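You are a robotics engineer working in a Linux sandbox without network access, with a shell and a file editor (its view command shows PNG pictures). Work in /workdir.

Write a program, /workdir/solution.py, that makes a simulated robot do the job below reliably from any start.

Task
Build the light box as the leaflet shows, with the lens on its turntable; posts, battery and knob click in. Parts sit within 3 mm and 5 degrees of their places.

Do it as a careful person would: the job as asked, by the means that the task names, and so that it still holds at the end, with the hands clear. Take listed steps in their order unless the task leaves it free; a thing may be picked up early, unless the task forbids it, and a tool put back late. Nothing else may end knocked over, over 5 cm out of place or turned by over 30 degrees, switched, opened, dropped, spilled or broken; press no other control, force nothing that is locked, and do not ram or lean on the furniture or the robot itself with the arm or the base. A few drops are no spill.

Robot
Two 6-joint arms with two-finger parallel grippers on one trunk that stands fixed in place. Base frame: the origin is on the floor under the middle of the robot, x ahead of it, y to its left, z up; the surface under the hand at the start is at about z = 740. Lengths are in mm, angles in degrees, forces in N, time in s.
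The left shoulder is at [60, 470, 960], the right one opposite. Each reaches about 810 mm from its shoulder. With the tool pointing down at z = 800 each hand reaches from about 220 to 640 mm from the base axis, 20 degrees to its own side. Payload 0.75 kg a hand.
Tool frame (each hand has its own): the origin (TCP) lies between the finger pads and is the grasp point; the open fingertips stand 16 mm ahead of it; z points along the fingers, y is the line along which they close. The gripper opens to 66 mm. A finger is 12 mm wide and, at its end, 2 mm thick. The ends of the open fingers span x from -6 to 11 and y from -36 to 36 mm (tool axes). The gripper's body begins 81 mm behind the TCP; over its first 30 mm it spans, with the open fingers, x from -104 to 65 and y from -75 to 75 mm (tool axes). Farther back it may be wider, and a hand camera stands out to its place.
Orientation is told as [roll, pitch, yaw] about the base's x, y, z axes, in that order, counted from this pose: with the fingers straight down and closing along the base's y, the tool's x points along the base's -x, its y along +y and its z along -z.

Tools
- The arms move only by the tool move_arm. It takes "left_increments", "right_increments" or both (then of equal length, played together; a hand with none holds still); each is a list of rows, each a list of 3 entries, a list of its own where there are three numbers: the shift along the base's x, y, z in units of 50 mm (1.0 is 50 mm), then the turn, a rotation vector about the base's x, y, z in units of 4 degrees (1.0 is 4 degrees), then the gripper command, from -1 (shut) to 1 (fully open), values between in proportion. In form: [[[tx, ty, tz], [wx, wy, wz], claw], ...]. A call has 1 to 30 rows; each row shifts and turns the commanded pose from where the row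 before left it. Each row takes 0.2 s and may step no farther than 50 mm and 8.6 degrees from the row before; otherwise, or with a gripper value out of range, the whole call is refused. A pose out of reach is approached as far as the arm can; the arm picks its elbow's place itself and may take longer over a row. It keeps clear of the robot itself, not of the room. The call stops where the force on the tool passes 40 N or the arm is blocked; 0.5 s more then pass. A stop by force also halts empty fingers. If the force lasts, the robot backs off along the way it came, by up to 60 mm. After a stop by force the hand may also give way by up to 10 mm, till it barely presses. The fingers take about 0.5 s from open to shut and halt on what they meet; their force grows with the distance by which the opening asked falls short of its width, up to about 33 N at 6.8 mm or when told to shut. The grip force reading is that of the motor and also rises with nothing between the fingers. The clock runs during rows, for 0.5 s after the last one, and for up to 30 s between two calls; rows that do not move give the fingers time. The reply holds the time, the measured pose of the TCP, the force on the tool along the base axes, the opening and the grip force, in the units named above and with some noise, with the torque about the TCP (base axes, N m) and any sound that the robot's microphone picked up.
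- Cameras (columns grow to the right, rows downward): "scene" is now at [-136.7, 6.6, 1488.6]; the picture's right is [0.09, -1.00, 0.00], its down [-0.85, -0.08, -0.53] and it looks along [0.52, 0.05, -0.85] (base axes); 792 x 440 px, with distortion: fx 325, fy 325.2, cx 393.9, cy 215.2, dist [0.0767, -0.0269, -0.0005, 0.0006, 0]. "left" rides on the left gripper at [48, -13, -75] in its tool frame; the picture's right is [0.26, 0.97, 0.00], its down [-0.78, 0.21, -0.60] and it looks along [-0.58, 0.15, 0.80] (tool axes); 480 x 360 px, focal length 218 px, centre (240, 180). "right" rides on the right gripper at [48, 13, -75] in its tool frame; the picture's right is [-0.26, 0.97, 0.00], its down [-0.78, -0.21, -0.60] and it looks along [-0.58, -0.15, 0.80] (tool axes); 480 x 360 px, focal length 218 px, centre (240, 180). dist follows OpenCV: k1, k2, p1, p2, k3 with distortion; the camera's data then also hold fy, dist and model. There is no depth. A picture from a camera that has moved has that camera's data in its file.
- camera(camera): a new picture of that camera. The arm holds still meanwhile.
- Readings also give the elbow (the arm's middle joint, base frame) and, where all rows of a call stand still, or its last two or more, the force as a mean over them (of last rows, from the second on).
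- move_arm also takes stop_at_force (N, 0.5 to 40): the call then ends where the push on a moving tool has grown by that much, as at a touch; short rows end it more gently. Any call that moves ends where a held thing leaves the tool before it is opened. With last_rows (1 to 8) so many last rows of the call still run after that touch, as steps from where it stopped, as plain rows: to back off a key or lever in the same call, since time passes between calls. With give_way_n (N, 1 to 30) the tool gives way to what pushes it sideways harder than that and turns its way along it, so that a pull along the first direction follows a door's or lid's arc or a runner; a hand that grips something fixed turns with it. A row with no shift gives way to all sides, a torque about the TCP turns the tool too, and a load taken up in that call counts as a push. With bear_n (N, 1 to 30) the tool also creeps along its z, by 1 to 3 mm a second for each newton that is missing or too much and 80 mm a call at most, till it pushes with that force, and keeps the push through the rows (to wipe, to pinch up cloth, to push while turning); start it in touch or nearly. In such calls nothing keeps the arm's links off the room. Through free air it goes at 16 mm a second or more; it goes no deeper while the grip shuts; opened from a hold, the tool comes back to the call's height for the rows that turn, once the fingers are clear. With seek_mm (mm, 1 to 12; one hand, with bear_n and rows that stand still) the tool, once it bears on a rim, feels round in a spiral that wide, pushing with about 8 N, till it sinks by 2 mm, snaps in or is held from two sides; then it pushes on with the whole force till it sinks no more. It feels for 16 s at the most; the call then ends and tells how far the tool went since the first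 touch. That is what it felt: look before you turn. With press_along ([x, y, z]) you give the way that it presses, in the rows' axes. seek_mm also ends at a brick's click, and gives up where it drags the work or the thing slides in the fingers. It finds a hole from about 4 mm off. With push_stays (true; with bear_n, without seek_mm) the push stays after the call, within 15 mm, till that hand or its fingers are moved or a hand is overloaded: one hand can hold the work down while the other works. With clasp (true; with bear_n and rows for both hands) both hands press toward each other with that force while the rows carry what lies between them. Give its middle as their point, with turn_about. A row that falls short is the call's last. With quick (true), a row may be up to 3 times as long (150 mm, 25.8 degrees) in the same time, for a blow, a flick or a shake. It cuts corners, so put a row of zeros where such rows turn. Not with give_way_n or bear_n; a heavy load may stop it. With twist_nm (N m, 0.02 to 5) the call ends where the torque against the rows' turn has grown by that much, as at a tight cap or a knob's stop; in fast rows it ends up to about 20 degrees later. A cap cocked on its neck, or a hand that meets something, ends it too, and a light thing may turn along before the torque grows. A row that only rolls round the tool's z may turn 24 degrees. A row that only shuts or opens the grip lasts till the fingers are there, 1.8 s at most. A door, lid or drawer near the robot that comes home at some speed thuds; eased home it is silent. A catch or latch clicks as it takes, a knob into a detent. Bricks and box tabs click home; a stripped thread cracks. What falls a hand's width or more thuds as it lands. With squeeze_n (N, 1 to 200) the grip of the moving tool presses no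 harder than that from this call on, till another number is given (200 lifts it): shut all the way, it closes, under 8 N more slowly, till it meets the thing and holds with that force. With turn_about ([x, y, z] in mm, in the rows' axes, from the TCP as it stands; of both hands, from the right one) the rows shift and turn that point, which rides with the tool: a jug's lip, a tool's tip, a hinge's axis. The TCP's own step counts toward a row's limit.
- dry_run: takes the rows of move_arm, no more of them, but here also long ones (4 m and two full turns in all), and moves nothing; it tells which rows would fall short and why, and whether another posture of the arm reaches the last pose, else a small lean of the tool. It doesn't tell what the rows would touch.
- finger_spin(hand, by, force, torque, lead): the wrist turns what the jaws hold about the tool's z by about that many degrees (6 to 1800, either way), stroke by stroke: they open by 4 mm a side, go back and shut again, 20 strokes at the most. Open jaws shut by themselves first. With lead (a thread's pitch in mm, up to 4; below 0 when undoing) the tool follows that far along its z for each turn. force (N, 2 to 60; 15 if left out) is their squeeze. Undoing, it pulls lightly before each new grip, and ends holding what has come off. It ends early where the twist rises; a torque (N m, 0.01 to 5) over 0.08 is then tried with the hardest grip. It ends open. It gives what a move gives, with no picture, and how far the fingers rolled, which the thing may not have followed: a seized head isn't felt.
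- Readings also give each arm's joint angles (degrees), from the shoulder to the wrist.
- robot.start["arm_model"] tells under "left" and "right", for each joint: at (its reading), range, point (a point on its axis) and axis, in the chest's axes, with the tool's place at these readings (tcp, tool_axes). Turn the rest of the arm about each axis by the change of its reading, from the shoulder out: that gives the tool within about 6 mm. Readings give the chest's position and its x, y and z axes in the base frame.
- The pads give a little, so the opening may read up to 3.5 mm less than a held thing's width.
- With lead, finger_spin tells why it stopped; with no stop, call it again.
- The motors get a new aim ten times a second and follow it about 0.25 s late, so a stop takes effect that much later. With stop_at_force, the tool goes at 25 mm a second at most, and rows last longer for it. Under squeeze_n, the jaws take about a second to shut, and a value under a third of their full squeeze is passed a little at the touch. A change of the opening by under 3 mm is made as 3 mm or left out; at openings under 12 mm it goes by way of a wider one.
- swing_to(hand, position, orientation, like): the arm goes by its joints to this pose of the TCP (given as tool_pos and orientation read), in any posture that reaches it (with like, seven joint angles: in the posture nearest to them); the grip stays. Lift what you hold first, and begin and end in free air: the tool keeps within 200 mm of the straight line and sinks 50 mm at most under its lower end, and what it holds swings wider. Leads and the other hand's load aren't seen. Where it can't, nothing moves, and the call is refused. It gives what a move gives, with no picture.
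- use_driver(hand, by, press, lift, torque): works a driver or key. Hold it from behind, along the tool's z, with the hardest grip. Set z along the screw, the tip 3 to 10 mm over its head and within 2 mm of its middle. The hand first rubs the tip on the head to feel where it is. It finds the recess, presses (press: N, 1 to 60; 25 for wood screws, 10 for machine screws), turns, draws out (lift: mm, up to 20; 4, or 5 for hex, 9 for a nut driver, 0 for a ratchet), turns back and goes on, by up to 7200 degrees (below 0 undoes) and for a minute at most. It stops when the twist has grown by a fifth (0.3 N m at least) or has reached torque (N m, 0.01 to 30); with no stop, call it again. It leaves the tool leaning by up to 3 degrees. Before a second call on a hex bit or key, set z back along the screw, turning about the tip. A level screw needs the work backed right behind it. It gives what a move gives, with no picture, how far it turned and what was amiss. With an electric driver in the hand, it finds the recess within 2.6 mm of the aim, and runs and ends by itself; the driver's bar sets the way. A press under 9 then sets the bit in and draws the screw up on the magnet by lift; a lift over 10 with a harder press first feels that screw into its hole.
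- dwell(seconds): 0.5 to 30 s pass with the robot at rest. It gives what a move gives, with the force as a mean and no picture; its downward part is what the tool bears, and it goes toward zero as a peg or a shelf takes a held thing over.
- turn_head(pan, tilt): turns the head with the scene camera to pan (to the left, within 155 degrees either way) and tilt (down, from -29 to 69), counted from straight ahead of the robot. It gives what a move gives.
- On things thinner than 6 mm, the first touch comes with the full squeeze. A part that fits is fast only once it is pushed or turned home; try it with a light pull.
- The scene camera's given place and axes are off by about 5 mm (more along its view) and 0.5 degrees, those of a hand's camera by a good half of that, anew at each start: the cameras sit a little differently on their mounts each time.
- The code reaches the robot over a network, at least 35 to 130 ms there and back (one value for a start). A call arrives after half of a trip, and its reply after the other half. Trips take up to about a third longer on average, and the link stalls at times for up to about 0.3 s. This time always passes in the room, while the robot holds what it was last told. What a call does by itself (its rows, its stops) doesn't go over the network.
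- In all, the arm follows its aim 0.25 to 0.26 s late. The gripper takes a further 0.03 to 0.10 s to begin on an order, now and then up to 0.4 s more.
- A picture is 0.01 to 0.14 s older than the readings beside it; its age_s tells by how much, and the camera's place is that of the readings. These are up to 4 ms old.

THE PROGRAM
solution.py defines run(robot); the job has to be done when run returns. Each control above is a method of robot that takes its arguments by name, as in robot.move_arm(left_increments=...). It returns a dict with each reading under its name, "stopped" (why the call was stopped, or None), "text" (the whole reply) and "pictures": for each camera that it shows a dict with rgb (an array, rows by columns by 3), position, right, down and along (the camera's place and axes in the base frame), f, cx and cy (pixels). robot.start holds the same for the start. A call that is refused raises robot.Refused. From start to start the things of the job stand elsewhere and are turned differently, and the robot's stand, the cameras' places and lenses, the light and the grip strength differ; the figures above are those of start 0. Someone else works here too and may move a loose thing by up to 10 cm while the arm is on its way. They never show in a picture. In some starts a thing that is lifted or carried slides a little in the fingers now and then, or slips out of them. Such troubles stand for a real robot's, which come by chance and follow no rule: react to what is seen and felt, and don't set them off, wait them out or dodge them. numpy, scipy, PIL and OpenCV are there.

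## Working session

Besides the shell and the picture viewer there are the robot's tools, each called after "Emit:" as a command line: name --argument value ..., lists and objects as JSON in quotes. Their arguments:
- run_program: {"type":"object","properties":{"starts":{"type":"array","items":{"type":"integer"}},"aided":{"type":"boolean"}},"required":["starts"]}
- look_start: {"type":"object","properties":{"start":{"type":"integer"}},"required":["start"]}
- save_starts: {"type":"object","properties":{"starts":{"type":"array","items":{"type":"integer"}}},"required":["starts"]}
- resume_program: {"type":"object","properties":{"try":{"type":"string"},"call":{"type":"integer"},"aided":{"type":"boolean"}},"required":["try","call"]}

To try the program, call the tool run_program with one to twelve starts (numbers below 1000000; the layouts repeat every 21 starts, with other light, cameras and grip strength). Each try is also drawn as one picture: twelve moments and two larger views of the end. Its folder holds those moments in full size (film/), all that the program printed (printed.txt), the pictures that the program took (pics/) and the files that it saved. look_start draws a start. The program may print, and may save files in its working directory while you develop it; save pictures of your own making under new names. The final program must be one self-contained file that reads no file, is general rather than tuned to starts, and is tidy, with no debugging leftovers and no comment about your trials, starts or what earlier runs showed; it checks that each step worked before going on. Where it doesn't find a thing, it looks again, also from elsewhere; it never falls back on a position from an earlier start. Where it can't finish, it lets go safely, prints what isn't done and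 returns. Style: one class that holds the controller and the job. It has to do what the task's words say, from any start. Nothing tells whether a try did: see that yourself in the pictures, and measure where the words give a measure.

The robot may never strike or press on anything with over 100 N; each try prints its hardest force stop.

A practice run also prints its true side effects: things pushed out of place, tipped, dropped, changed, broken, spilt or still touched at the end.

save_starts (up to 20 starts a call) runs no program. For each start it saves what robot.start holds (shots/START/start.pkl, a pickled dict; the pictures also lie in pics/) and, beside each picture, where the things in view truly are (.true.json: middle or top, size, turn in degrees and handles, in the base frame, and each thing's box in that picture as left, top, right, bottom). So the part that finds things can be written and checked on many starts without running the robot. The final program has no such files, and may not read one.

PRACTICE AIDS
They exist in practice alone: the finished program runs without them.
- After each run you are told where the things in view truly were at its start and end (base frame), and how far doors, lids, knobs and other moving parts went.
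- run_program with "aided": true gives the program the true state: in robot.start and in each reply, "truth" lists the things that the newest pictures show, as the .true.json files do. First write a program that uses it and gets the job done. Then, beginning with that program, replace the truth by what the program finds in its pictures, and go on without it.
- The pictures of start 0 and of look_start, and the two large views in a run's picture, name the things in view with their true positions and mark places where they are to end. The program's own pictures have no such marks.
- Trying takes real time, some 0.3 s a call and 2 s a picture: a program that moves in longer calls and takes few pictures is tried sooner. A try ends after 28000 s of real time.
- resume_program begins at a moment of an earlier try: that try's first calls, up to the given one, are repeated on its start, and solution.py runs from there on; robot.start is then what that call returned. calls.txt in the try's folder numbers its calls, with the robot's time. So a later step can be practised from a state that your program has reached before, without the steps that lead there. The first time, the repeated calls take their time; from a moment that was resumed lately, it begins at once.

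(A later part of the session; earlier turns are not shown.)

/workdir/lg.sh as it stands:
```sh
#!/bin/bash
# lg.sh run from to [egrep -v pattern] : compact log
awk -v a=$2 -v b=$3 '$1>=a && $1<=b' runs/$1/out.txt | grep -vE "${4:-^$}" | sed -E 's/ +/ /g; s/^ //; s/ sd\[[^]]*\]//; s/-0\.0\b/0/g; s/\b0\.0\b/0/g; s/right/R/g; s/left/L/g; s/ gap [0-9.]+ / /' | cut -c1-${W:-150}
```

Emit:
run_program --starts '[107,108,111,112,114,115,118,119,121,122,124,125]' --aided true

```text
start 107: the program ran to its end; ended at 1551 s after 874 calls; force stops 0; side effects: none; picture: runs/024_start107/film.png
truly, at the start (base frame, mm): backdrop panel middle [550.0, 135.0, 819.0], turned 0.0 degrees; diffuser panel middle [550.0, 195.0, 819.0], turned 0.0 degrees; diffuser panel middle [550.0, 255.0, 819.0], turned 0.0 degrees; turntable middle [320.0, -270.0, 757.0], turned -148.0 degrees; red ringed lens middle [365.0, -383.0, 771.0], turned -2.0 degrees; top rail middle [550.0, -270.0, 759.0], turned -90.0 degrees; light bar middle [564.0, -389.0, 754.0], turned 179.0 degrees; top rail middle [550.0, -320.0, 759.0], turned -90.0 degrees; light bar middle [550.0, -430.0, 754.0], turned 0.0 degrees; grooved post middle [385.0, 100.0, 833.0], turned -90.0 degrees; grooved post middle [385.0, 160.0, 833.0], turned -90.0 degrees; grooved post middle [385.0, 220.0, 833.0], turned -90.0 degrees; grooved post middle [385.0, 280.0, 833.0], turned -90.0 degrees; lamp battery middle [644.0, -47.0, 761.0], turned -18.0 degrees; dimmer knob middle [645.0, 48.0, 757.0], turned -162.0 degrees; light box deck middle [490.0, -87.0, 764.0], turned -90.0 degrees
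truly, at the end (base frame, mm): backdrop panel middle [554.0, -63.0, 838.0], turned -89.0 degrees; diffuser panel middle [457.0, 28.0, 838.0], turned 2.0 degrees; diffuser panel middle [461.0, -162.0, 838.0], turned -179.0 degrees; turntable middle [459.0, -67.0, 782.0], turned -30.0 degrees; red ringed lens middle [458.0, -63.0, 817.0], turned 35.0 degrees; top rail middle [457.0, 29.0, 922.0], turned -88.0 degrees; light bar middle [408.0, -68.0, 929.0], turned -88.0 degrees; top rail middle [462.0, -161.0, 922.0], turned -88.0 degrees; light bar middle [509.0, -65.0, 929.0], turned -89.0 degrees; grooved post middle [556.0, -159.0, 838.0], turned -179.0 degrees; grooved post middle [361.0, 26.0, 838.0], turned -89.0 degrees; grooved post middle [366.0, -164.0, 838.0], turned -90.0 degrees; grooved post middle [551.0, 31.0, 838.0], turned 1.0 degrees; lamp battery middle [499.0, -198.0, 788.0], turned -88.0 degrees; blue plug middle [599.0, 410.0, 746.0], turned -90.0 degrees; red plug middle [599.0, 450.0, 746.0], turned -90.0 degrees

start 108: the program ran to its end; ended at 1172 s after 712 calls; force stops 0; side effects: none; picture: runs/024_start108/film.png
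truly, at the start (base frame, mm): backdrop panel middle [550.0, 85.0, 819.0], turned 0.0 degrees; diffuser panel middle [550.0, 145.0, 819.0], turned 0.0 degrees; diffuser panel middle [550.0, 205.0, 819.0], turned 0.0 degrees; turntable middle [314.0, -106.0, 756.0], turned -110.0 degrees; red ringed lens middle [368.0, -445.0, 771.0], turned 69.0 degrees; top rail middle [550.0, -320.0, 759.0], turned -90.0 degrees; light bar middle [590.0, -408.0, 754.0], turned -179.0 degrees; top rail middle [550.0, -370.0, 759.0], turned -90.0 degrees; light bar middle [550.0, -480.0, 754.0], turned 0.0 degrees; grooved post middle [385.0, 50.0, 833.0], turned -90.0 degrees; grooved post middle [385.0, 110.0, 833.0], turned -90.0 degrees; grooved post middle [385.0, 170.0, 833.0], turned -90.0 degrees; grooved post middle [385.0, 230.0, 833.0], turned -90.0 degrees; lamp battery middle [663.0, -154.0, 761.0], turned -6.0 degrees; dimmer knob middle [670.0, -227.0, 757.0], turned -121.0 degrees; light box work board middle [510.0, -115.0, 759.0], turned -90.0 degrees
truly, at the end (base frame, mm): backdrop panel middle [551.0, -113.0, 838.0], turned -88.0 degrees; diffuser panel middle [460.0, -211.0, 838.0], turned -178.0 degrees; diffuser panel middle [453.0, -21.0, 838.0], turned 2.0 degrees; turntable middle [457.0, -116.0, 782.0], turned -97.0 degrees; red ringed lens middle [456.0, -117.0, 817.0], turned 115.0 degrees; top rail middle [453.0, -21.0, 922.0], turned -88.0 degrees; light bar middle [407.0, -116.0, 929.0], turned -88.0 degrees; top rail middle [459.0, -212.0, 922.0], turned -89.0 degrees; light bar middle [507.0, -115.0, 929.0], turned 91.0 degrees; grooved post middle [555.0, -209.0, 838.0], turned -180.0 degrees; grooved post middle [548.0, -19.0, 838.0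], turned -179.0 degrees; grooved post middle [365.0, -215.0, 838.0], turned -88.0 degrees; grooved post middle [359.0, -25.0, 838.0], turned -179.0 degrees; red plug middle [600.0, 400.0, 746.0], turned -90.0 degrees; blue plug middle [600.0, 360.0, 746.0], turned -90.0 degrees; light box deck middle [457.0, -139.0, 764.0], turned -88.0 degrees

start 111: the program ran to its end; ended at 1089 s after 627 calls; force stops 0; side effects: none; picture: runs/024_start111/film.png
truly, at the start (base frame, mm): backdrop panel middle [550.0, 85.0, 819.0], turned 0.0 degrees; diffuser panel middle [550.0, 145.0, 819.0], turned 0.0 degrees; diffuser panel middle [550.0, 205.0, 819.0], turned 0.0 degrees; turntable middle [324.0, -345.0, 758.0], turned -148.0 degrees; red ringed lens middle [358.0, -426.0, 771.0], turned 2.0 degrees; top rail middle [550.0, -320.0, 759.0], turned -90.0 degrees; light bar middle [599.0, -434.0, 754.0], turned -3.0 degrees; top rail middle [550.0, -370.0, 759.0], turned -90.0 degrees; light bar middle [550.0, -480.0, 754.0], turned 0.0 degrees; grooved post middle [385.0, 50.0, 833.0], turned -90.0 degrees; grooved post middle [385.0, 110.0, 833.0], turned -90.0 degrees; grooved post middle [385.0, 170.0, 833.0], turned -90.0 degrees; grooved post middle [385.0, 230.0, 833.0], turned -90.0 degrees; lamp battery middle [554.0, 35.0, 761.0], turned 82.0 degrees; dimmer knob middle [674.0, -80.0, 757.0], turned 26.0 degrees; light box deck middle [490.0, -138.0, 764.0], turned -90.0 degrees
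truly, at the end (base frame, mm): backdrop panel middle [553.0, -113.0, 838.0], turned -89.0 degrees; diffuser panel middle [458.0, -210.0, 838.0], turned -179.0 degrees; diffuser panel middle [455.0, -22.0, 838.0], turned 1.0 degrees; turntable middle [457.0, -116.0, 782.0], turned 149.0 degrees; red ringed lens middle [458.0, -115.0, 817.0], turned 33.0 degrees; top rail middle [458.0, -210.0, 922.0], turned -89.0 degrees; light bar middle [599.0, -434.0, 754.0], turned -3.0 degrees; top rail middle [455.0, -20.0, 922.0], turned 91.0 degrees; light bar middle [508.0, -113.0, 929.0], turned 91.0 degrees; grooved post middle [554.0, -209.0, 838.0], turned -180.0 degrees; grooved post middle [551.0, -19.0, 838.0], turned -179.0 degrees; grooved post middle [361.0, -22.0, 838.0], turned 0.0 degrees; grooved post middle [364.0, -212.0, 838.0], turned -89.0 degrees; red plug middle [600.0, 400.0, 746.0], turned -90.0 degrees; blue plug middle [600.0, 360.0, 746.0], turned -90.0 degrees; light box deck middle [458.0, -138.0, 764.0], turned -89.0 degrees

start 112: the program ran to its end; ended at 1749 s after 917 calls; force stops 0; side effects: none; picture: runs/024_start112/film.png
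truly, at the start (base frame, mm): backdrop panel middle [600.0, 185.0, 819.0], turned 0.0 degrees; diffuser panel middle [600.0, 245.0, 819.0], turned 0.0 degrees; diffuser panel middle [600.0, 305.0, 819.0], turned 0.0 degrees; turntable middle [403.0, -263.0, 760.0], turned 62.0 degrees; red ringed lens middle [410.0, -361.0, 771.0], turned 75.0 degrees; top rail middle [600.0, -220.0, 759.0], turned -90.0 degrees; light bar middle [600.0, -325.0, 754.0], turned 0.0 degrees; top rail middle [616.0, -270.0, 759.0], turned 99.0 degrees; light bar middle [600.0, -380.0, 754.0], turned 0.0 degrees; grooved post middle [435.0, 150.0, 833.0], turned -90.0 degrees; grooved post middle [435.0, 210.0, 833.0], turned -90.0 degrees; grooved post middle [435.0, 270.0, 833.0], turned -90.0 degrees; grooved post middle [435.0, 330.0, 833.0], turned -90.0 degrees; lamp battery middle [694.0, -160.0, 761.0], turned 137.0 degrees; dimmer knob middle [704.0, 151.0, 757.0], turned -156.0 degrees; light box deck middle [540.0, -38.0, 764.0], turned -90.0 degrees
truly, at the end (base frame, mm): backdrop panel middle [597.0, -10.0, 838.0], turned -86.0 degrees; diffuser panel middle [496.0, 76.0, 838.0], turned 4.0 degrees; diffuser panel middle [508.0, -113.0, 838.0], turned -176.0 degrees; turntable middle [502.0, -18.0, 782.0], turned 17.0 degrees; red ringed lens middle [502.0, -18.0, 817.0], turned 152.0 degrees; top rail middle [509.0, -113.0, 922.0], turned -86.0 degrees; light bar middle [552.0, -14.0, 929.0], turned 94.0 degrees; top rail middle [496.0, 77.0, 922.0], turned -86.0 degrees; light bar middle [454.0, -21.0, 929.0], turned 94.0 degrees; grooved post middle [604.0, -106.0, 838.0], turned -86.0 degrees; grooved post middle [401.0, 70.0, 838.0], turned 4.0 degrees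; grooved post middle [414.0, -119.0, 838.0], turned -86.0 degrees; grooved post middle [591.0, 83.0, 838.0], turned 4.0 degrees; lamp battery middle [548.0, -148.0, 788.0], turned -86.0 degrees; dimmer knob middle [500.0, -152.0, 780.0], turned -83.0 degrees

start 114: the program ran to its end; ended at 1665 s after 866 calls; force stops 0; side effects: lb lamp1 is still touched; picture: runs/024_start114/film.png
truly, at the start (base frame, mm): backdrop panel middle [550.0, 135.0, 819.0], turned 0.0 degrees; diffuser panel middle [550.0, 195.0, 819.0], turned 0.0 degrees; diffuser panel middle [550.0, 255.0, 819.0], turned 0.0 degrees; turntable middle [313.0, -208.0, 756.0], turned -89.0 degrees; red ringed lens middle [385.0, -350.0, 771.0], turned 0.0 degrees; top rail middle [550.0, -270.0, 759.0], turned -90.0 degrees; light bar middle [550.0, -375.0, 754.0], turned 0.0 degrees; top rail middle [550.0, -320.0, 759.0], turned -90.0 degrees; light bar middle [486.0, -480.0, 754.0], turned -33.0 degrees; grooved post middle [385.0, 100.0, 833.0], turned -90.0 degrees; grooved post middle [385.0, 160.0, 833.0], turned -90.0 degrees; grooved post middle [385.0, 220.0, 833.0], turned -90.0 degrees; grooved post middle [385.0, 280.0, 833.0], turned -90.0 degrees; lamp battery middle [567.0, 90.0, 761.0], turned 178.0 degrees; dimmer knob middle [669.0, 191.0, 757.0], turned 117.0 degrees; light box deck middle [490.0, -87.0, 764.0], turned -90.0 degrees
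truly, at the end (base frame, mm): backdrop panel middle [553.0, -64.0, 838.0], turned -89.0 degrees; diffuser panel middle [459.0, -160.0, 838.0], turned -179.0 degrees; turntable middle [457.0, -65.0, 782.0], turned 135.0 degrees; red ringed lens middle [458.0, -65.0, 817.0], turned 31.0 degrees; top rail middle [457.0, 30.0, 922.0], turned -90.0 degrees; light bar middle [550.0, -375.0, 754.0], turned 0.0 degrees; top rail middle [459.0, -159.0, 922.0], turned -89.0 degrees; light bar middle [484.0, -480.0, 779.0], turned -33.0 degrees; grooved post middle [554.0, -159.0, 838.0], turned 180.0 degrees; grooved post middle [362.0, 29.0, 838.0], turned -179.0 degrees; grooved post middle [364.0, -161.0, 838.0], turned -89.0 degrees; grooved post middle [552.0, 31.0, 838.0], turned 1.0 degrees; lamp battery middle [496.0, -198.0, 788.0], turned -89.0 degrees; white plug middle [600.0, -530.0, 745.0], turned -90.0 degrees; green plug middle [597.0, -564.0, 746.0], turned -90.0 degrees; yellow plug middle [589.0, -601.0, 747.0], turned -90.0 degrees

start 115: the program ran to its end; ended at 1332 s after 729 calls; force stops 0; side effects: none; picture: runs/024_start115/film.png
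truly, at the start (base frame, mm): backdrop panel middle [600.0, 135.0, 819.0], turned 0.0 degrees; diffuser panel middle [600.0, 195.0, 819.0], turned 0.0 degrees; diffuser panel middle [600.0, 255.0, 819.0], turned 0.0 degrees; turntable middle [401.0, -441.0, 760.0], turned 155.0 degrees; red ringed lens middle [447.0, -341.0, 771.0], turned 150.0 degrees; top rail middle [600.0, -270.0, 759.0], turned -90.0 degrees; light bar middle [600.0, -375.0, 754.0], turned 0.0 degrees; top rail middle [600.0, -320.0, 759.0], turned -90.0 degrees; light bar middle [600.0, -430.0, 754.0], turned 0.0 degrees; grooved post middle [435.0, 100.0, 833.0], turned -90.0 degrees; grooved post middle [435.0, 160.0, 833.0], turned -90.0 degrees; grooved post middle [435.0, 220.0, 833.0], turned -90.0 degrees; grooved post middle [435.0, 280.0, 833.0], turned -90.0 degrees; lamp battery middle [709.0, -168.0, 761.0], turned -156.0 degrees; light box deck middle [540.0, -88.0, 764.0], turned -90.0 degrees; light box work board middle [560.0, -65.0, 759.0], turned -90.0 degrees
truly, at the end (base frame, mm): backdrop panel middle [595.0, -65.0, 838.0], turned -88.0 degrees; diffuser panel middle [499.0, 27.0, 838.0], turned 2.0 degrees; diffuser panel middle [504.0, -163.0, 838.0], turned -178.0 degrees; turntable middle [500.0, -67.0, 782.0], turned -100.0 degrees; red ringed lens middle [499.0, -68.0, 817.0], turned -179.0 degrees; top rail middle [503.0, -162.0, 922.0], turned -88.0 degrees; light bar middle [551.0, -66.0, 929.0], turned 92.0 degrees; top rail middle [497.0, 27.0, 922.0], turned -88.0 degrees; light bar middle [450.0, -69.0, 929.0], turned 92.0 degrees; grooved post middle [598.0, -160.0, 838.0], turned -178.0 degrees; grooved post middle [403.0, 25.0, 838.0], turned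 -178.0 degrees; grooved post middle [409.0, -165.0, 838.0], turned -88.0 degrees; grooved post middle [593.0, 30.0, 838.0], turned 2.0 degrees; lamp battery middle [542.0, -199.0, 788.0], turned -88.0 degrees; dimmer knob middle [493.0, -202.0, 779.0], turned -121.0 degrees

start 118: the program ran to its end; ended at 1578 s after 932 calls; force stops 0; side effects: none; picture: runs/024_start118/film.png
truly, at the start (base frame, mm): backdrop panel middle [550.0, 135.0, 819.0], turned 0.0 degrees; diffuser panel middle [550.0, 195.0, 819.0], turned 0.0 degrees; diffuser panel middle [550.0, 255.0, 819.0], turned 0.0 degrees; turntable middle [321.0, -216.0, 757.0], turned -98.0 degrees; red ringed lens middle [385.0, -365.0, 771.0], turned -90.0 degrees; top rail middle [550.0, -270.0, 759.0], turned -90.0 degrees; light bar middle [550.0, -375.0, 754.0], turned 0.0 degrees; top rail middle [550.0, -320.0, 759.0], turned -90.0 degrees; light bar middle [411.0, -461.0, 754.0], turned 7.0 degrees; grooved post middle [385.0, 100.0, 833.0], turned -90.0 degrees; grooved post middle [385.0, 160.0, 833.0], turned -90.0 degrees; grooved post middle [385.0, 220.0, 833.0], turned -90.0 degrees; grooved post middle [385.0, 280.0, 833.0], turned -90.0 degrees; lamp battery middle [654.0, 37.0, 761.0], turned -87.0 degrees; dimmer knob middle [560.0, 89.0, 757.0], turned -167.0 degrees; light box deck middle [490.0, -88.0, 764.0], turned -90.0 degrees
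truly, at the end (base frame, mm): backdrop panel middle [539.0, -44.0, 838.0], turned -83.0 degrees; diffuser panel middle [456.0, -150.0, 838.0], turned -173.0 degrees; diffuser panel middle [433.0, 39.0, 838.0], turned 7.0 degrees; turntable middle [444.0, -55.0, 782.0], turned 113.0 degrees; red ringed lens middle [444.0, -55.0, 817.0], turned -49.0 degrees; top rail middle [432.0, 40.0, 922.0], turned -83.0 degrees; light bar middle [493.0, -50.0, 929.0], turned -84.0 degrees; top rail middle [455.0, -149.0, 922.0], turned -83.0 degrees; light bar middle [395.0, -62.0, 929.0], turned 96.0 degrees; grooved post middle [550.0, -138.0, 838.0], turned -173.0 degrees; grooved post middle [338.0, 28.0, 838.0], turned -83.0 degrees; grooved post middle [361.0, -161.0, 838.0], turned -83.0 degrees; grooved post middle [527.0, 51.0, 838.0], turned 6.0 degrees; blue plug middle [600.0, 410.0, 746.0], turned -90.0 degrees; red plug middle [600.0, 450.0, 746.0], turned -90.0 degrees; white plug middle [600.0, -530.0, 745.0], turned -90.0 degrees

start 119: the program ran to its end; ended at 1392 s after 798 calls; force stops 0; side effects: none; picture: runs/024_start119/film.png
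truly, at the start (base frame, mm): backdrop panel middle [600.0, 185.0, 819.0], turned 0.0 degrees; diffuser panel middle [600.0, 245.0, 819.0], turned 0.0 degrees; diffuser panel middle [600.0, 305.0, 819.0], turned 0.0 degrees; turntable middle [364.0, -23.0, 756.0], turned 64.0 degrees; red ringed lens middle [435.0, -315.0, 771.0], turned -90.0 degrees; top rail middle [600.0, -220.0, 759.0], turned -90.0 degrees; light bar middle [600.0, -325.0, 754.0], turned 0.0 degrees; top rail middle [627.0, -278.0, 759.0], turned -84.0 degrees; light bar middle [600.0, -380.0, 754.0], turned 0.0 degrees; grooved post middle [435.0, 150.0, 833.0], turned -90.0 degrees; grooved post middle [435.0, 210.0, 833.0], turned -90.0 degrees; grooved post middle [435.0, 270.0, 833.0], turned -90.0 degrees; grooved post middle [435.0, 330.0, 833.0], turned -90.0 degrees; lamp battery middle [690.0, 90.0, 761.0], turned 173.0 degrees; dimmer knob middle [623.0, 122.0, 757.0], turned -112.0 degrees; light box work board middle [560.0, -15.0, 759.0], turned -90.0 degrees
truly, at the end (base frame, mm): backdrop panel middle [608.0, -5.0, 838.0], turned -83.0 degrees; diffuser panel middle [503.0, 78.0, 838.0], turned 7.0 degrees; diffuser panel middle [525.0, -110.0, 838.0], turned -173.0 degrees; turntable middle [514.0, -16.0, 782.0], turned 113.0 degrees; red ringed lens middle [514.0, -17.0, 817.0], turned -36.0 degrees; top rail middle [524.0, -111.0, 922.0], turned -83.0 degrees; light bar middle [563.0, -10.0, 929.0], turned 97.0 degrees; top rail middle [502.0, 78.0, 922.0], turned -83.0 degrees; light bar middle [465.0, -21.0, 929.0], turned 97.0 degrees; grooved post middle [619.0, -99.0, 838.0], turned -86.0 degrees; grooved post middle [409.0, 67.0, 838.0], turned -175.0 degrees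; grooved post middle [431.0, -121.0, 838.0], turned -84.0 degrees; grooved post middle [597.0, 89.0, 838.0], turned 6.0 degrees; lamp battery middle [566.0, -144.0, 788.0], turned -83.0 degrees

start 121: the program ran to its end; ended at 1374 s after 789 calls; force stops 0; side effects: none; picture: runs/024_start121/film.png
truly, at the start (base frame, mm): backdrop panel middle [600.0, 185.0, 819.0], turned 0.0 degrees; diffuser panel middle [600.0, 245.0, 819.0], turned 0.0 degrees; diffuser panel middle [600.0, 305.0, 819.0], turned 0.0 degrees; turntable middle [362.0, -71.0, 756.0], turned -167.0 degrees; red ringed lens middle [417.0, -325.0, 771.0], turned 118.0 degrees; top rail middle [600.0, -220.0, 759.0], turned -90.0 degrees; light bar middle [600.0, -325.0, 754.0], turned 0.0 degrees; top rail middle [600.0, -270.0, 759.0], turned -90.0 degrees; light bar middle [642.0, -402.0, 754.0], turned -23.0 degrees; grooved post middle [435.0, 150.0, 833.0], turned -90.0 degrees; grooved post middle [435.0, 210.0, 833.0], turned -90.0 degrees; grooved post middle [435.0, 270.0, 833.0], turned -90.0 degrees; grooved post middle [435.0, 330.0, 833.0], turned -90.0 degrees; lamp battery middle [697.0, -132.0, 761.0], turned 90.0 degrees; dimmer knob middle [687.0, 92.0, 757.0], turned -148.0 degrees; light box deck middle [540.0, -38.0, 764.0], turned -90.0 degrees
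truly, at the end (base frame, mm): backdrop panel middle [573.0, -5.0, 838.0], turned -86.0 degrees; diffuser panel middle [486.0, -107.0, 838.0], turned -176.0 degrees; diffuser panel middle [471.0, 82.0, 838.0], turned 5.0 degrees; turntable middle [478.0, -13.0, 782.0], turned -121.0 degrees; red ringed lens middle [478.0, -13.0, 817.0], turned 151.0 degrees; top rail middle [486.0, -107.0, 922.0], turned -86.0 degrees; light bar middle [530.0, -8.0, 929.0], turned 94.0 degrees; top rail middle [472.0, 82.0, 922.0], turned -86.0 degrees; light bar middle [430.0, -17.0, 929.0], turned 94.0 degrees; grooved post middle [580.0, -101.0, 838.0], turned -87.0 degrees; grooved post middle [377.0, 75.0, 838.0], turned 4.0 degrees; grooved post middle [391.0, -115.0, 838.0], turned -86.0 degrees; grooved post middle [566.0, 89.0, 838.0], turned 4.0 degrees; lamp battery middle [525.0, -143.0, 788.0], turned -85.0 degrees; dimmer knob middle [477.0, -148.0, 779.0], turned -105.0 degrees

start 122: the program ran to its end; ended at 1085 s after 632 calls; force stops 0; side effects: none; picture: runs/024_start122/film.png
truly, at the start (base frame, mm): backdrop panel middle [500.0, 35.0, 819.0], turned 0.0 degrees; diffuser panel middle [500.0, 95.0, 819.0], turned 0.0 degrees; diffuser panel middle [500.0, 155.0, 819.0], turned 0.0 degrees; turntable middle [335.0, -380.0, 760.0], turned -90.0 degrees; red ringed lens middle [335.0, -465.0, 771.0], turned -90.0 degrees; top rail middle [500.0, -370.0, 759.0], turned -90.0 degrees; light bar middle [500.0, -475.0, 754.0], turned 0.0 degrees; top rail middle [500.0, -420.0, 759.0], turned -90.0 degrees; light bar middle [363.0, -559.0, 754.0], turned 172.0 degrees; grooved post middle [335.0, 0.0, 833.0], turned -90.0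 degrees; grooved post middle [335.0, 60.0, 833.0], turned -90.0 degrees; grooved post middle [335.0, 120.0, 833.0], turned -90.0 degrees; grooved post middle [335.0, 180.0, 833.0], turned -90.0 degrees; lamp battery middle [594.0, -276.0, 761.0], turned 13.0 degrees; dimmer knob middle [544.0, -12.0, 757.0], turned -97.0 degrees; light box work board middle [460.0, -165.0, 759.0], turned -90.0 degrees
truly, at the end (base frame, mm): backdrop panel middle [536.0, -165.0, 838.0], turned 90.0 degrees; diffuser panel middle [441.0, -261.0, 838.0], turned 180.0 degrees; diffuser panel middle [439.0, -69.0, 838.0], turned 0.0 degrees; turntable middle [440.0, -165.0, 782.0], turned -61.0 degrees; red ringed lens middle [440.0, -165.0, 817.0], turned -46.0 degrees; top rail middle [439.0, -260.0, 922.0], turned 90.0 degrees; light bar middle [489.0, -164.0, 929.0], turned 89.0 degrees; top rail middle [440.0, -70.0, 922.0], turned -91.0 degrees; light bar middle [390.0, -164.0, 929.0], turned -90.0 degrees; grooved post middle [535.0, -260.0, 838.0], turned -180.0 degrees; grooved post middle [535.0, -70.0, 838.0], turned 179.0 degrees; grooved post middle [345.0, -260.0, 838.0], turned 90.0 degrees; grooved post middle [345.0, -70.0, 838.0], turned 180.0 degrees; lamp battery middle [476.0, -298.0, 788.0], turned -90.0 degrees; red plug middle [549.0, 350.0, 746.0], turned -90.0 degrees; light box deck middle [440.0, -188.0, 764.0], turned -90.0 degrees

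start 124: the program ran to its end; ended at 1193 s after 653 calls; force stops 0; side effects: none; picture: runs/024_start124/film.png
truly, at the start (base frame, mm): backdrop panel middle [600.0, 135.0, 819.0], turned 0.0 degrees; diffuser panel middle [600.0, 195.0, 819.0], turned 0.0 degrees; diffuser panel middle [600.0, 255.0, 819.0], turned 0.0 degrees; turntable middle [368.0, -324.0, 757.0], turned 86.0 degrees; red ringed lens middle [449.0, -460.0, 771.0], turned -1.0 degrees; top rail middle [600.0, -270.0, 759.0], turned -90.0 degrees; light bar middle [600.0, -375.0, 754.0], turned 0.0 degrees; top rail middle [600.0, -320.0, 759.0], turned -90.0 degrees; light bar middle [600.0, -430.0, 754.0], turned 0.0 degrees; grooved post middle [435.0, 100.0, 833.0], turned -90.0 degrees; grooved post middle [435.0, 160.0, 833.0], turned -90.0 degrees; grooved post middle [435.0, 220.0, 833.0], turned -90.0 degrees; grooved post middle [435.0, 280.0, 833.0], turned -90.0 degrees; lamp battery middle [703.0, -212.0, 761.0], turned 156.0 degrees; light box deck middle [540.0, -88.0, 764.0], turned -90.0 degrees; light box work board middle [560.0, -65.0, 759.0], turned -90.0 degrees
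truly, at the end (base frame, mm): backdrop panel middle [597.0, -57.0, 838.0], turned -85.0 degrees; diffuser panel middle [495.0, 31.0, 838.0], turned 4.0 degrees; diffuser panel middle [510.0, -159.0, 838.0], turned -175.0 degrees; turntable middle [502.0, -64.0, 782.0], turned -110.0 degrees; red ringed lens middle [502.0, -65.0, 817.0], turned 49.0 degrees; top rail middle [495.0, 30.0, 922.0], turned -85.0 degrees; light bar middle [552.0, -60.0, 929.0], turned 94.0 degrees; top rail middle [509.0, -160.0, 922.0], turned -86.0 degrees; light bar middle [452.0, -68.0, 929.0], turned 94.0 degrees; grooved post middle [604.0, -152.0, 838.0], turned -176.0 degrees; grooved post middle [400.0, 23.0, 838.0], turned -176.0 degrees; grooved post middle [415.0, -166.0, 838.0], turned -86.0 degrees; dimmer knob middle [717.0, 294.0, 757.0], turned -168.0 degrees

start 125: the program ran to its end; ended at 1032 s after 617 calls; force stops 0; side effects: none; picture: runs/024_start125/film.png
truly, at the start (base frame, mm): backdrop panel middle [550.0, 35.0, 819.0], turned 0.0 degrees; diffuser panel middle [550.0, 95.0, 819.0], turned 0.0 degrees; diffuser panel middle [550.0, 155.0, 819.0], turned 0.0 degrees; turntable middle [320.0, -298.0, 757.0], turned 131.0 degrees; red ringed lens middle [395.0, -538.0, 771.0], turned -149.0 degrees; top rail middle [637.0, -284.0, 759.0], turned -180.0 degrees; light bar middle [550.0, -475.0, 754.0], turned 0.0 degrees; top rail middle [550.0, -420.0, 759.0], turned -90.0 degrees; light bar middle [550.0, -530.0, 754.0], turned 0.0 degrees; grooved post middle [385.0, 0.0, 833.0], turned -90.0 degrees; grooved post middle [385.0, 60.0, 833.0], turned -90.0 degrees; grooved post middle [385.0, 120.0, 833.0], turned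 -90.0 degrees; grooved post middle [385.0, 180.0, 833.0], turned -90.0 degrees; lamp battery middle [627.0, -37.0, 761.0], turned -154.0 degrees; dimmer knob middle [700.0, -393.0, 753.0], turned 42.0 degrees; light box deck middle [490.0, -188.0, 764.0], turned -90.0 degrees
truly, at the end (base frame, mm): backdrop panel middle [552.0, -164.0, 838.0], turned 91.0 degrees; diffuser panel middle [458.0, -261.0, 838.0], turned -179.0 degrees; diffuser panel middle [457.0, -70.0, 838.0], turned -179.0 degrees; turntable middle [458.0, -166.0, 782.0], turned 89.0 degrees; red ringed lens middle [459.0, -165.0, 817.0], turned -104.0 degrees; top rail middle [459.0, -260.0, 922.0], turned -89.0 degrees; light bar middle [506.0, -164.0, 929.0], turned 91.0 degrees; top rail middle [455.0, -71.0, 922.0], turned -89.0 degrees; light bar middle [408.0, -167.0, 929.0], turned 91.0 degrees; grooved post middle [554.0, -259.0, 838.0], turned -179.0 degrees; grooved post middle [551.0, -69.0, 838.0], turned -178.0 degrees; grooved post middle [364.0, -263.0, 838.0], turned 91.0 degrees; grooved post middle [361.0, -73.0, 838.0], turned -179.0 degrees; lamp battery middle [497.0, -298.0, 788.0], turned -89.0 degrees; light box deck middle [458.0, -189.0, 764.0], turned -89.0 degrees; red plug middle [600.0, 350.0, 746.0], turned -90.0 degrees
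```

```bash
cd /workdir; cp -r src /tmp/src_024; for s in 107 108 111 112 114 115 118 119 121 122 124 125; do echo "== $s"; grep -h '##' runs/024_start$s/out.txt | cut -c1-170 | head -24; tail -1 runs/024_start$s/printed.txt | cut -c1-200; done
```

```text
== 107
 215   428   ## TROUBLE the knob is not to be found
== 108
 602  1006   ## TROUBLE the light bar is not where it was
== 111
 616  1061  ## GAVE UP step
== 112
 230   477   ## TROUBLE the knob is not to be found
 312   677   ## TROUBLE the knob is not to be found
 387   810   ## TROUBLE the fingers met something on their way to the battery
 882  1681   ## TROUBLE the left arm was stopped: stopped in row 7 (left hand): the arm was blocked (hand on something outside); the commanded pose is now the measured on
 895  1697   ## TROUBLE the left arm was stopped: stopped in row 8 (left hand): the arm was blocked (hand on something outside); the commanded pose is now the measured on
 916  1742   ## TROUBLE the left arm can't go straight there
 916  1742  ## GAVE UP g
== 114
 177   356   ## TROUBLE the knob is not to be found
 289   604   ## TROUBLE the left arm can't go straight there
== 115
 201   420   ## TROUBLE the knob is not to be found
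== 118
 801  1371   ## TROUBLE the rail is not where it was
 931  1572   ## TROUBLE the left arm was stopped: stopped in row 7 (left hand): the arm was blocked (hand on something outside); the commanded pose is now the measured on
== 119
 751  1324   ## TROUBLE the left arm was stopped: stopped in row 7 (left hand): the arm was blocked (hand on something outside); the commanded pose is now the measured on
 764  1340   ## TROUBLE the left arm was stopped: stopped in row 8 (left hand): the arm was blocked (hand on something outside); the commanded pose is now the measured on
 797  1387   ## TROUBLE the deck does not slide back
 797  1387  ## GAVE UP g
== 121
 628  1138   ## TROUBLE the right arm was stopped: stopped in row 8 (right hand): the held thing left the tool; the commanded pose is now the measured one
 762  1336   ## TROUBLE the left arm was stopped: stopped in row 7 (left hand): the arm was blocked (hand on something outside); the commanded pose is now the measured on
 775  1352   ## TROUBLE the left arm was stopped: stopped in row 8 (left hand): the arm was blocked (hand on something outside); the commanded pose is now the measured on
 788  1368   ## TROUBLE the left arm was stopped: stopped in row 8 (left hand): the arm was blocked (hand on something outside); the commanded pose is now the measured on
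 788  1368  ## GAVE UP g
== 122
 486   851   ## TROUBLE the rail is not where it was
== 124
 155   339   ## TROUBLE the knob is out of reach
 155   339   ## TROUBLE the knob is out of reach
 155   339   ## TROUBLE the knob is out of reach
 155   339   ## TROUBLE the knob is out of reach
 155   339   ## TROUBLE the knob is out of reach
 155   339   ## TROUBLE the knob is out of reach
 155   339   ## TROUBLE the knob is out of reach
 155   339  ## GAVE UP step
== 125
 123   202   ## TROUBLE the right arm can't go straight there
 129   211   ## TROUBLE the right arm can't go straight there
```

```bash
cd /workdir; for s in 111 114; do tail -n 12 runs/024_start$s/out.txt | cut -c1-170; cat runs/024_start$s/printed.txt | tail -n 5| cut -c1-200; done; cat cl.sh; cat dev/devlog.py | sed -n 1,150p
```

```text
 625  1081   fit left lens n74 met0.64 chi3 [1.0 -0.3 -0.8 -0.1 -0.1 0.1] sd[0.36 0.54 0.38 0.52 0.47 1.43] err[0.9 -0.0 -2.5] t0
 625  1081   fit left rail n43 met0.80 BOLD(0.57) chi0 [-0.2 1.7 -0.2 0.2 0.0 -0.3] sd[0.21 0.56 0.51 0.55 0.21 0.35] err[1.3 -1.5 -8.3] t0
 625  1081   fit left rail n89 met0.66 chi0 [-0.2 -0.1 0.1 -0.1 0.1 -0.0] sd[0.20 0.43 0.26 0.63 0.14 0.13] err[1.2 -1.7 -8.1] t0
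 625  1081   fit left light bar n90 met0.69 chi1 [0.0 -0.4 -0.1 0.0 -0.1 0.2] sd[0.62 0.76 0.42 0.45 0.24 0.40] err[1.5 -1.2 -2.9] t0
 625  1081  > empty_hands
 625  1081   > recover
 625  1081   > put_back
 625  1081  > return_deck
 625  1081  way right PARK 2
 626  1085  way left PARK 2
Not done: light bar.
 627  1089  END
 856  1645   gap right 38.0 -> 37.8
 856  1645   way right [-9 53 60 13 94 20] 3
 859  1653   fit right light bar n74 met0.94 chi4 [1.2 -0.2 -1.5 -1.5 0.1 -0.0] sd[0.36 0.39 0.79 1.55 0.46 0.12] err[4.1 0.2 -3.2] t0
 860  1655   slide right [518.8 -498.8 789.7] short [-0.2 -0.2 -2.7] F [8 -2 -2] gap 37.8 
 861  1656   steer right err [0.1 0.1 1.1] F [7 -2 -1] 
 862  1658   steer right err [-0.4 0.4 0.5] F [4 -2 -1] 
 863  1659   gap right 0 -> 21.4
 864  1660   slide right [505.6 -488.2 785.3] short [1.9 -0.4 1.1] F [7 -1 -4] gap 21.4 feet[103.4 -466.8 1.2 -55.4 -362.4 0.1]
 865  1660   fit right light bar n43 met0.98 chi1 [-0.4 0.1 -0.8 0.1 -0.9 -0.1] sd[0.71 0.20 0.64 0.65 0.47 0.11] err[5.4 -1.4 -4.8] t1
 865  1660  > insert right
 866  1665   GUARD
 866  1665  END
#!/bin/bash
# cl.sh run from to [extra exclude]: very compact log
W=${W:-150} ./lg.sh $1 $2 $3 "fit .* deck|way |fit . tool|fit .* post${4:+|$4}" | sed -E 's/ short \[[^]]*\]//; s/steer (.) err \[[^]]*\]/st\1/; s/slide (.) \[[^]]*\]/sl\1/; s/^([0-9]+) [0-9]+ /\1 /; s/uncertainty/u/; s/fit (.) /f\1 /; s/ chi[0-9]+//'


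# ======== DEV ========
import sys, pickle, io, time, os, base64, zlib, traceback
KINDS = dict(TURNTABLE=TURNTABLE, LENS=LENS, KNOB=KNOB, BATTERY=BATTERY, POST=POST, BACKDROP=BACKDROP, DIFFUSER=DIFFUSER, RAIL=RAIL, BAR=BAR)
SHARED = dict(KINDS, DE=DECK_EDGES, DS=DECK_SOLIDS, BS=BOARD_SOLIDS)
for _k, _v in KINDS.items(): SHARED[_k + 'e'] = _v.edges; SHARED[_k + 's'] = _v.solids
for _i, (_s, _p) in enumerate(STEPS): SHARED['place%d' % _i] = _p
def dump_state(b):
    ids = {id(v): k for k, v in SHARED.items()}
    f = io.BytesIO(); p = pickle.Pickler(f); p.persistent_id = lambda o: ids.get(id(o))
    p.dump({k: v for k, v in vars(b).items() if k != 'robot'}); return zlib.compress(f.getvalue(), 1)
def load_state(b, data):
    u = pickle.Unpickler(io.BytesIO(zlib.decompress(data))); u.persistent_load = SHARED.get; vars(b).update(u.load())
def fm(v, n=1): return '[' + ' '.join('%.*f' % (n, x) for x in np.ravel(v)) + ']'
TRUE_NAMES = {'turntable': 'turntable', 'lens': 'red ringed lens', 'knob': 'dimmer knob', 'battery': 'lamp battery', 'post': 'grooved post', 'backdrop': 'backdrop panel', 'diffuser': 'diffuser panel', 'rail': 'top rail', 'light bar': 'light bar'}
class Spy:
    def __init__(s, r, n=0): s.r, s.n, s.start, s.t, s.truth, s.Refused = r, n, r.start, 0, None, r.Refused
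    def __getattr__(s, name):
        def call(**k):
            out = getattr(s.r, name)(**k); s.n += 1; s.t = out.get('t', s.t); s.last = out
            if name == 'camera': s.truth = out.get('truth')
            else: s.reply = out
            if out.get('stopped') or out.get('heard'): log('!!', str(out.get('stopped') or '')[:110], out.get('heard') or '')
            if time.time() - T0 > 60 * MINUTES or s.n > 1100: log('GUARD'); raise SystemExit
            return out
        return call
T0 = time.time(); MINUTES = 115; OUT = None; SPY = None; DEPTH = [0]
def log(*a):
    if OUT: print('%4d %5.0f' % (SPY.n, SPY.t), ' ' * DEPTH[0], *a, file=OUT, flush=True)
    else: print(*a)
def overlay(view):
    im = cv2.resize((255 * (np.clip(view.image, 0, 255) / 255)**0.7).astype(np.uint8)[..., ::-1], None, fx=2, fy=2, interpolation=cv2.INTER_CUBIC)
    im = np.ascontiguousarray(im)
    edge = cv2.morphologyEx(cv2.resize(view.free, None, fx=2, fy=2, interpolation=cv2.INTER_NEAREST), cv2.MORPH_GRADIENT, np.ones((2, 2))) > 0
    im[edge] = (255, 120, 0)
    for pix, col in getattr(view, 'dots', []):
        for p in pix: cv2.circle(im, tuple(np.round((p + .5) * 2 - .5).astype(int).tolist()), 1, col, -1)
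    return im[::-1, ::-1] if view.arm else im
class Dev(LightBoxBuilder):
    def take_picture(s, arm=None):
        view = super().take_picture(arm); view.n = s.robot.n; view.dots = []
        if OUT: open('st/%03d.pkl' % view.n, 'wb').write(dump_state(s))
        return view
    def match(s, view, body, T, cov):
        m = super().match(view, body, T, cov); m.T, m.prior = T, cov; MATCHES.append(m); return m
    def fit(s, view, body, *a):
        MATCHES.clear(); met = super().fit(view, body, *a); m = next((m for m in MATCHES if m.met == met), MATCHES[0])
        if m.met:
            e = s.edges_in_view(view, body, m.T @ twist(m.step)); chi = m.step @ np.linalg.solve(m.prior, m.step)
            view.dots.append((project(view, put(m.T @ twist(m.step), e[:, :3])), (0, 255, 0) if met else (0, 0, 255)))
            if OUT: cv2.imwrite('ov/%03d.jpg' % view.n, overlay(view))
            t = ''
            if s.robot.truth and body.name in TRUE_NAMES:
                c = put(s.world(body), [body.kind.middle])[0]; T = [x for x in s.robot.truth if x['name'] == TRUE_NAMES[body.name]]
                D = [x for x in s.robot.truth if x['name'] == 'light box deck']
                if D: s.bias = put(inv(s.deck.T), [[0, 0, 0]])[0] * 0; s.true_deck = frame(D[0]['centre']) @ spin(Z, D[0]["yaw"] + 90) @ shift(0, 22.5, 4)
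                if T and hasattr(s, 'true_deck'):
                    c = put(s.true_deck @ inv(s.deck.T), [c])[0] - [0, 0, 6.75 * (body.kind is TURNTABLE)]
                    x = min(T, key=lambda x: norm(x['centre'] - c)); t = 'err' + fm(c - x['centre']) + ' t%s' % x.get('tilt')
            log('fit', view.camera.name, body.name, 'n%d met%.2f%s%s chi%.0f' % (len(e), m.met, '' if met else ' REJECT', ' BOLD(%.2f)' % MATCHES[0].met if m is not MATCHES[0] else '', chi), fm(m.step), 'sd' + fm(np.sqrt(np.diag(m.cov)), 2), t)
        elif body is not s.deck: log('fit', view.camera.name, body.name, 'UNSEEN')
        return met
    def send(s, arm, orders):
        before = arm.order, arm.read; out = super().send(arm, orders)
        if OUT: pickle.dump((s.robot.n, s.robot.t, arm.side, before, np.array(orders), arm.read, s.robot.reply[arm.name + '_contact_force'], arm.load and arm.load.name, sys._getframe(1).f_code.co_name, sys._getframe(2).f_code.co_name), open('moves.pkl', 'ab'))
        return out
    def steer(s, arm, T, heading, points, trust=0.):
        out = super().steer(arm, T, heading, points, trust)
        log("steer", arm.name, "err", fm(put(s.world(arm.tool), points) - put(T, points)), 'F', fm(s.robot.reply[arm.name + '_contact_force'], 0), s.where(arm)); return out
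    def shove(s, arm, way, force, free=0):
        T = s.world(arm.tool); super().shove(arm, way, force, free)
        log('shove', fm(way), 'gone', fm((s.world(arm.tool) - T)[:3, 3]), 'F', fm(s.robot.reply[arm.name + '_contact_force'], 0), 'deck', fm(untwist(inv(s.board.T) @ s.deck.T)))
    def push(s, arm, part, plan):
        def pose(): f = s.footing(part)[0]; return fm([f[0, 3], f[1, 3], (np.arctan2(f[1, 0], f[0, 0]) / RAD + 90) % 180 - 90], 0)
        a, b = (put(part.T @ T, [[0, 0, 0]])[0, :2] for T in (plan.start, plan.end)); log('> push', arm.name, part.name, 'at', pose(), 'stick', fm(a, 0), fm(b, 0))
        super().push(arm, part, plan); log('  expected', pose())
    def detect(s, view, sort, spots):
        T, m = super().detect(view, sort, spots)
        log('detect', sort.name, '%.2f' % m, '' if T is None else fm(put(T, [sort.middle])) + ' yaw%.0f' % (np.arctan2(T[1, 0], T[0, 0]) / RAD)); return T, m
    def slide(s, arm, T, trust=1.0, leeway=1.5):
        e = super().slide(arm, T, trust, leeway); r = s.robot.reply
        log('slide', arm.name, fm(T[:3, 3]), 'short', fm(e), 'F', fm(r[arm.name + '_contact_force'], 0), 'gap', arm.gap, s.where(arm)); return e
    def where(s, arm):
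        if not arm.load: return ''
        return 'feet' + fm(put(inv(s.deck.T) @ s.world(arm.load), arm.load.kind.feet))
    def way_to(s, arm, goal, margins):
        p = super().way_to(arm, goal, margins); log('way', arm.name, 'PARK' if goal is PARKED else fm(goal, 0), None if p is None else len(p)); return p
    def set_gap(s, arm, gap):
        n = s.robot.n; super().set_gap(arm, gap)
        if s.robot.n > n: log('gap', arm.name, gap, '->', arm.gap)
    def bear_down(s, arm, T, force):
        out = super().bear_down(arm, T, force); r = s.robot.reply
        log('bear', force, s.where(arm), 'F', fm(r[arm.name + '_contact_force'], 0), 'gap', arm.gap)
        return out
    def uncertainty(s, part):
        u = super().uncertainty(part)
        if getattr(s, 'told', None) != u: log('uncertainty %.2f' % u)
        s.told = u; return u
    def turn_battery(s, view, part):
        T = part.T; super().turn_battery(view, part); log('battery turn', fm(untwist(inv(T) @ part.T)[3:], 0), 'top yaw %.0f' % (np.arctan2(part.T[1, 2], part.T[0, 2]) / RAD), [x['yaw'] for x in s.robot.truth or [] if 'batt' in x['name']])
    def measure(s, part):
        super().measure(part); place = min((p for k, p in STEPS if k is part.kind), key=lambda p: norm((p - part.T)[:3, 3]))
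        log('MEASURED', part.name, fm(s.miss(part, place)[0]), 'sure', part.sure, 'clicked', s.clicked)
    def persist(s, action, *a, **k):
        ok = super().persist(action, *a, **k)
        if not ok: log('## GAVE UP', getattr(action, '__name__', ''))
        if not ok and action == s.step and any(a[0] is x for x in (KNOB, BATTERY, LENS, BACKDROP, DIFFUSER, BAR)) and GO_ON:
            s.persist(s.empty_hands, tries=2); s.skipped = getattr(s, 'skipped', []) + [a[1]]; return not any(arm.load for arm in s.arms)
        return ok
    def survey(s):
        if RESUME: return
        super().survey()
        for a in s.arms: log('calib', a.name, fm(a.offset), fm(untwist(a.flange.T)), fm(untwist(inv(camera_mount(a.side)) @ a.camera.T), 2))
        log('deck', fm(untwist(s.deck.T)))
    def step(s, sort, place):
        if any(p is place for p in getattr(s, 'skipped', [])): return
        k = [p is place for _, p in STEPS].index(True)
        if k >= STOP_AT: raise SystemExit
        if k not in ONLY.get(tuple(s.robot.start['left_tool_pos']), [k]): return
        log('=====', k, sort.name, 'deck', fm(untwist(s.deck.T)))
        if OUT: open('st/step%02d_%03d.pkl' % (k, s.robot.n), 'wb').write(dump_state(s))
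        return super().step(sort, place)
def traced(name):
    f = getattr(Dev, name)
    def g(s, *a, **k):
        d = []
        for x in a:
            if isinstance(x, Record):
                d.append(getattr(x, 'name', ''))
                if hasattr(x, 'cost'): d.append('cost%.1f' % x.cost)
                if hasattr(x, 'grip'): d.append('pad' + fm(put(x.grip, [PAD]), 0) + ' way' + fm(x.grip[:3, 2], 2))
            elif name == 'insert' and x is a[-1] and x: d.append('drop%s' % x)
        log('>', name, *d); DEPTH[0] += 1
        try: return f(s, *a, **k)
        except (RuntimeError, InterruptedError) as e:
            if not hasattr(e, 'told'): e.told = 1; log('## TROUBLE', e)
            raise
        finally: DEPTH[0] -= 1
    setattr(Dev, name, g)
for _n in 'change_grip calibrate take_stock search examine pick hand_over set_down rake put_back draw_deck return_deck press_top insert review abandon recover empty_hands'.split():
    if hasattr(Dev, _n): traced(_n)
MATCHES = []; GO_ON = True; RESUME = None; STOP_AT = 99; ONLY = {}
def run(robot):
    global OUT, SPY
    os.makedirs('st', exist_ok=True); os.makedirs('ov', exist_ok=True)
    OUT = open('out.txt', 'w'); globals()['print'] = lambda *a, file=None, **k: __import__('builtins').print(*a, file=file or OUT, flush=True); SPY = Spy(robot); b = Dev(SPY)
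    if RESUME: SPY.n = RESUME[0]; load_state(b, base64.b64decode(RESUME[1]))
    try: b.build()
    except SystemExit: pass
```

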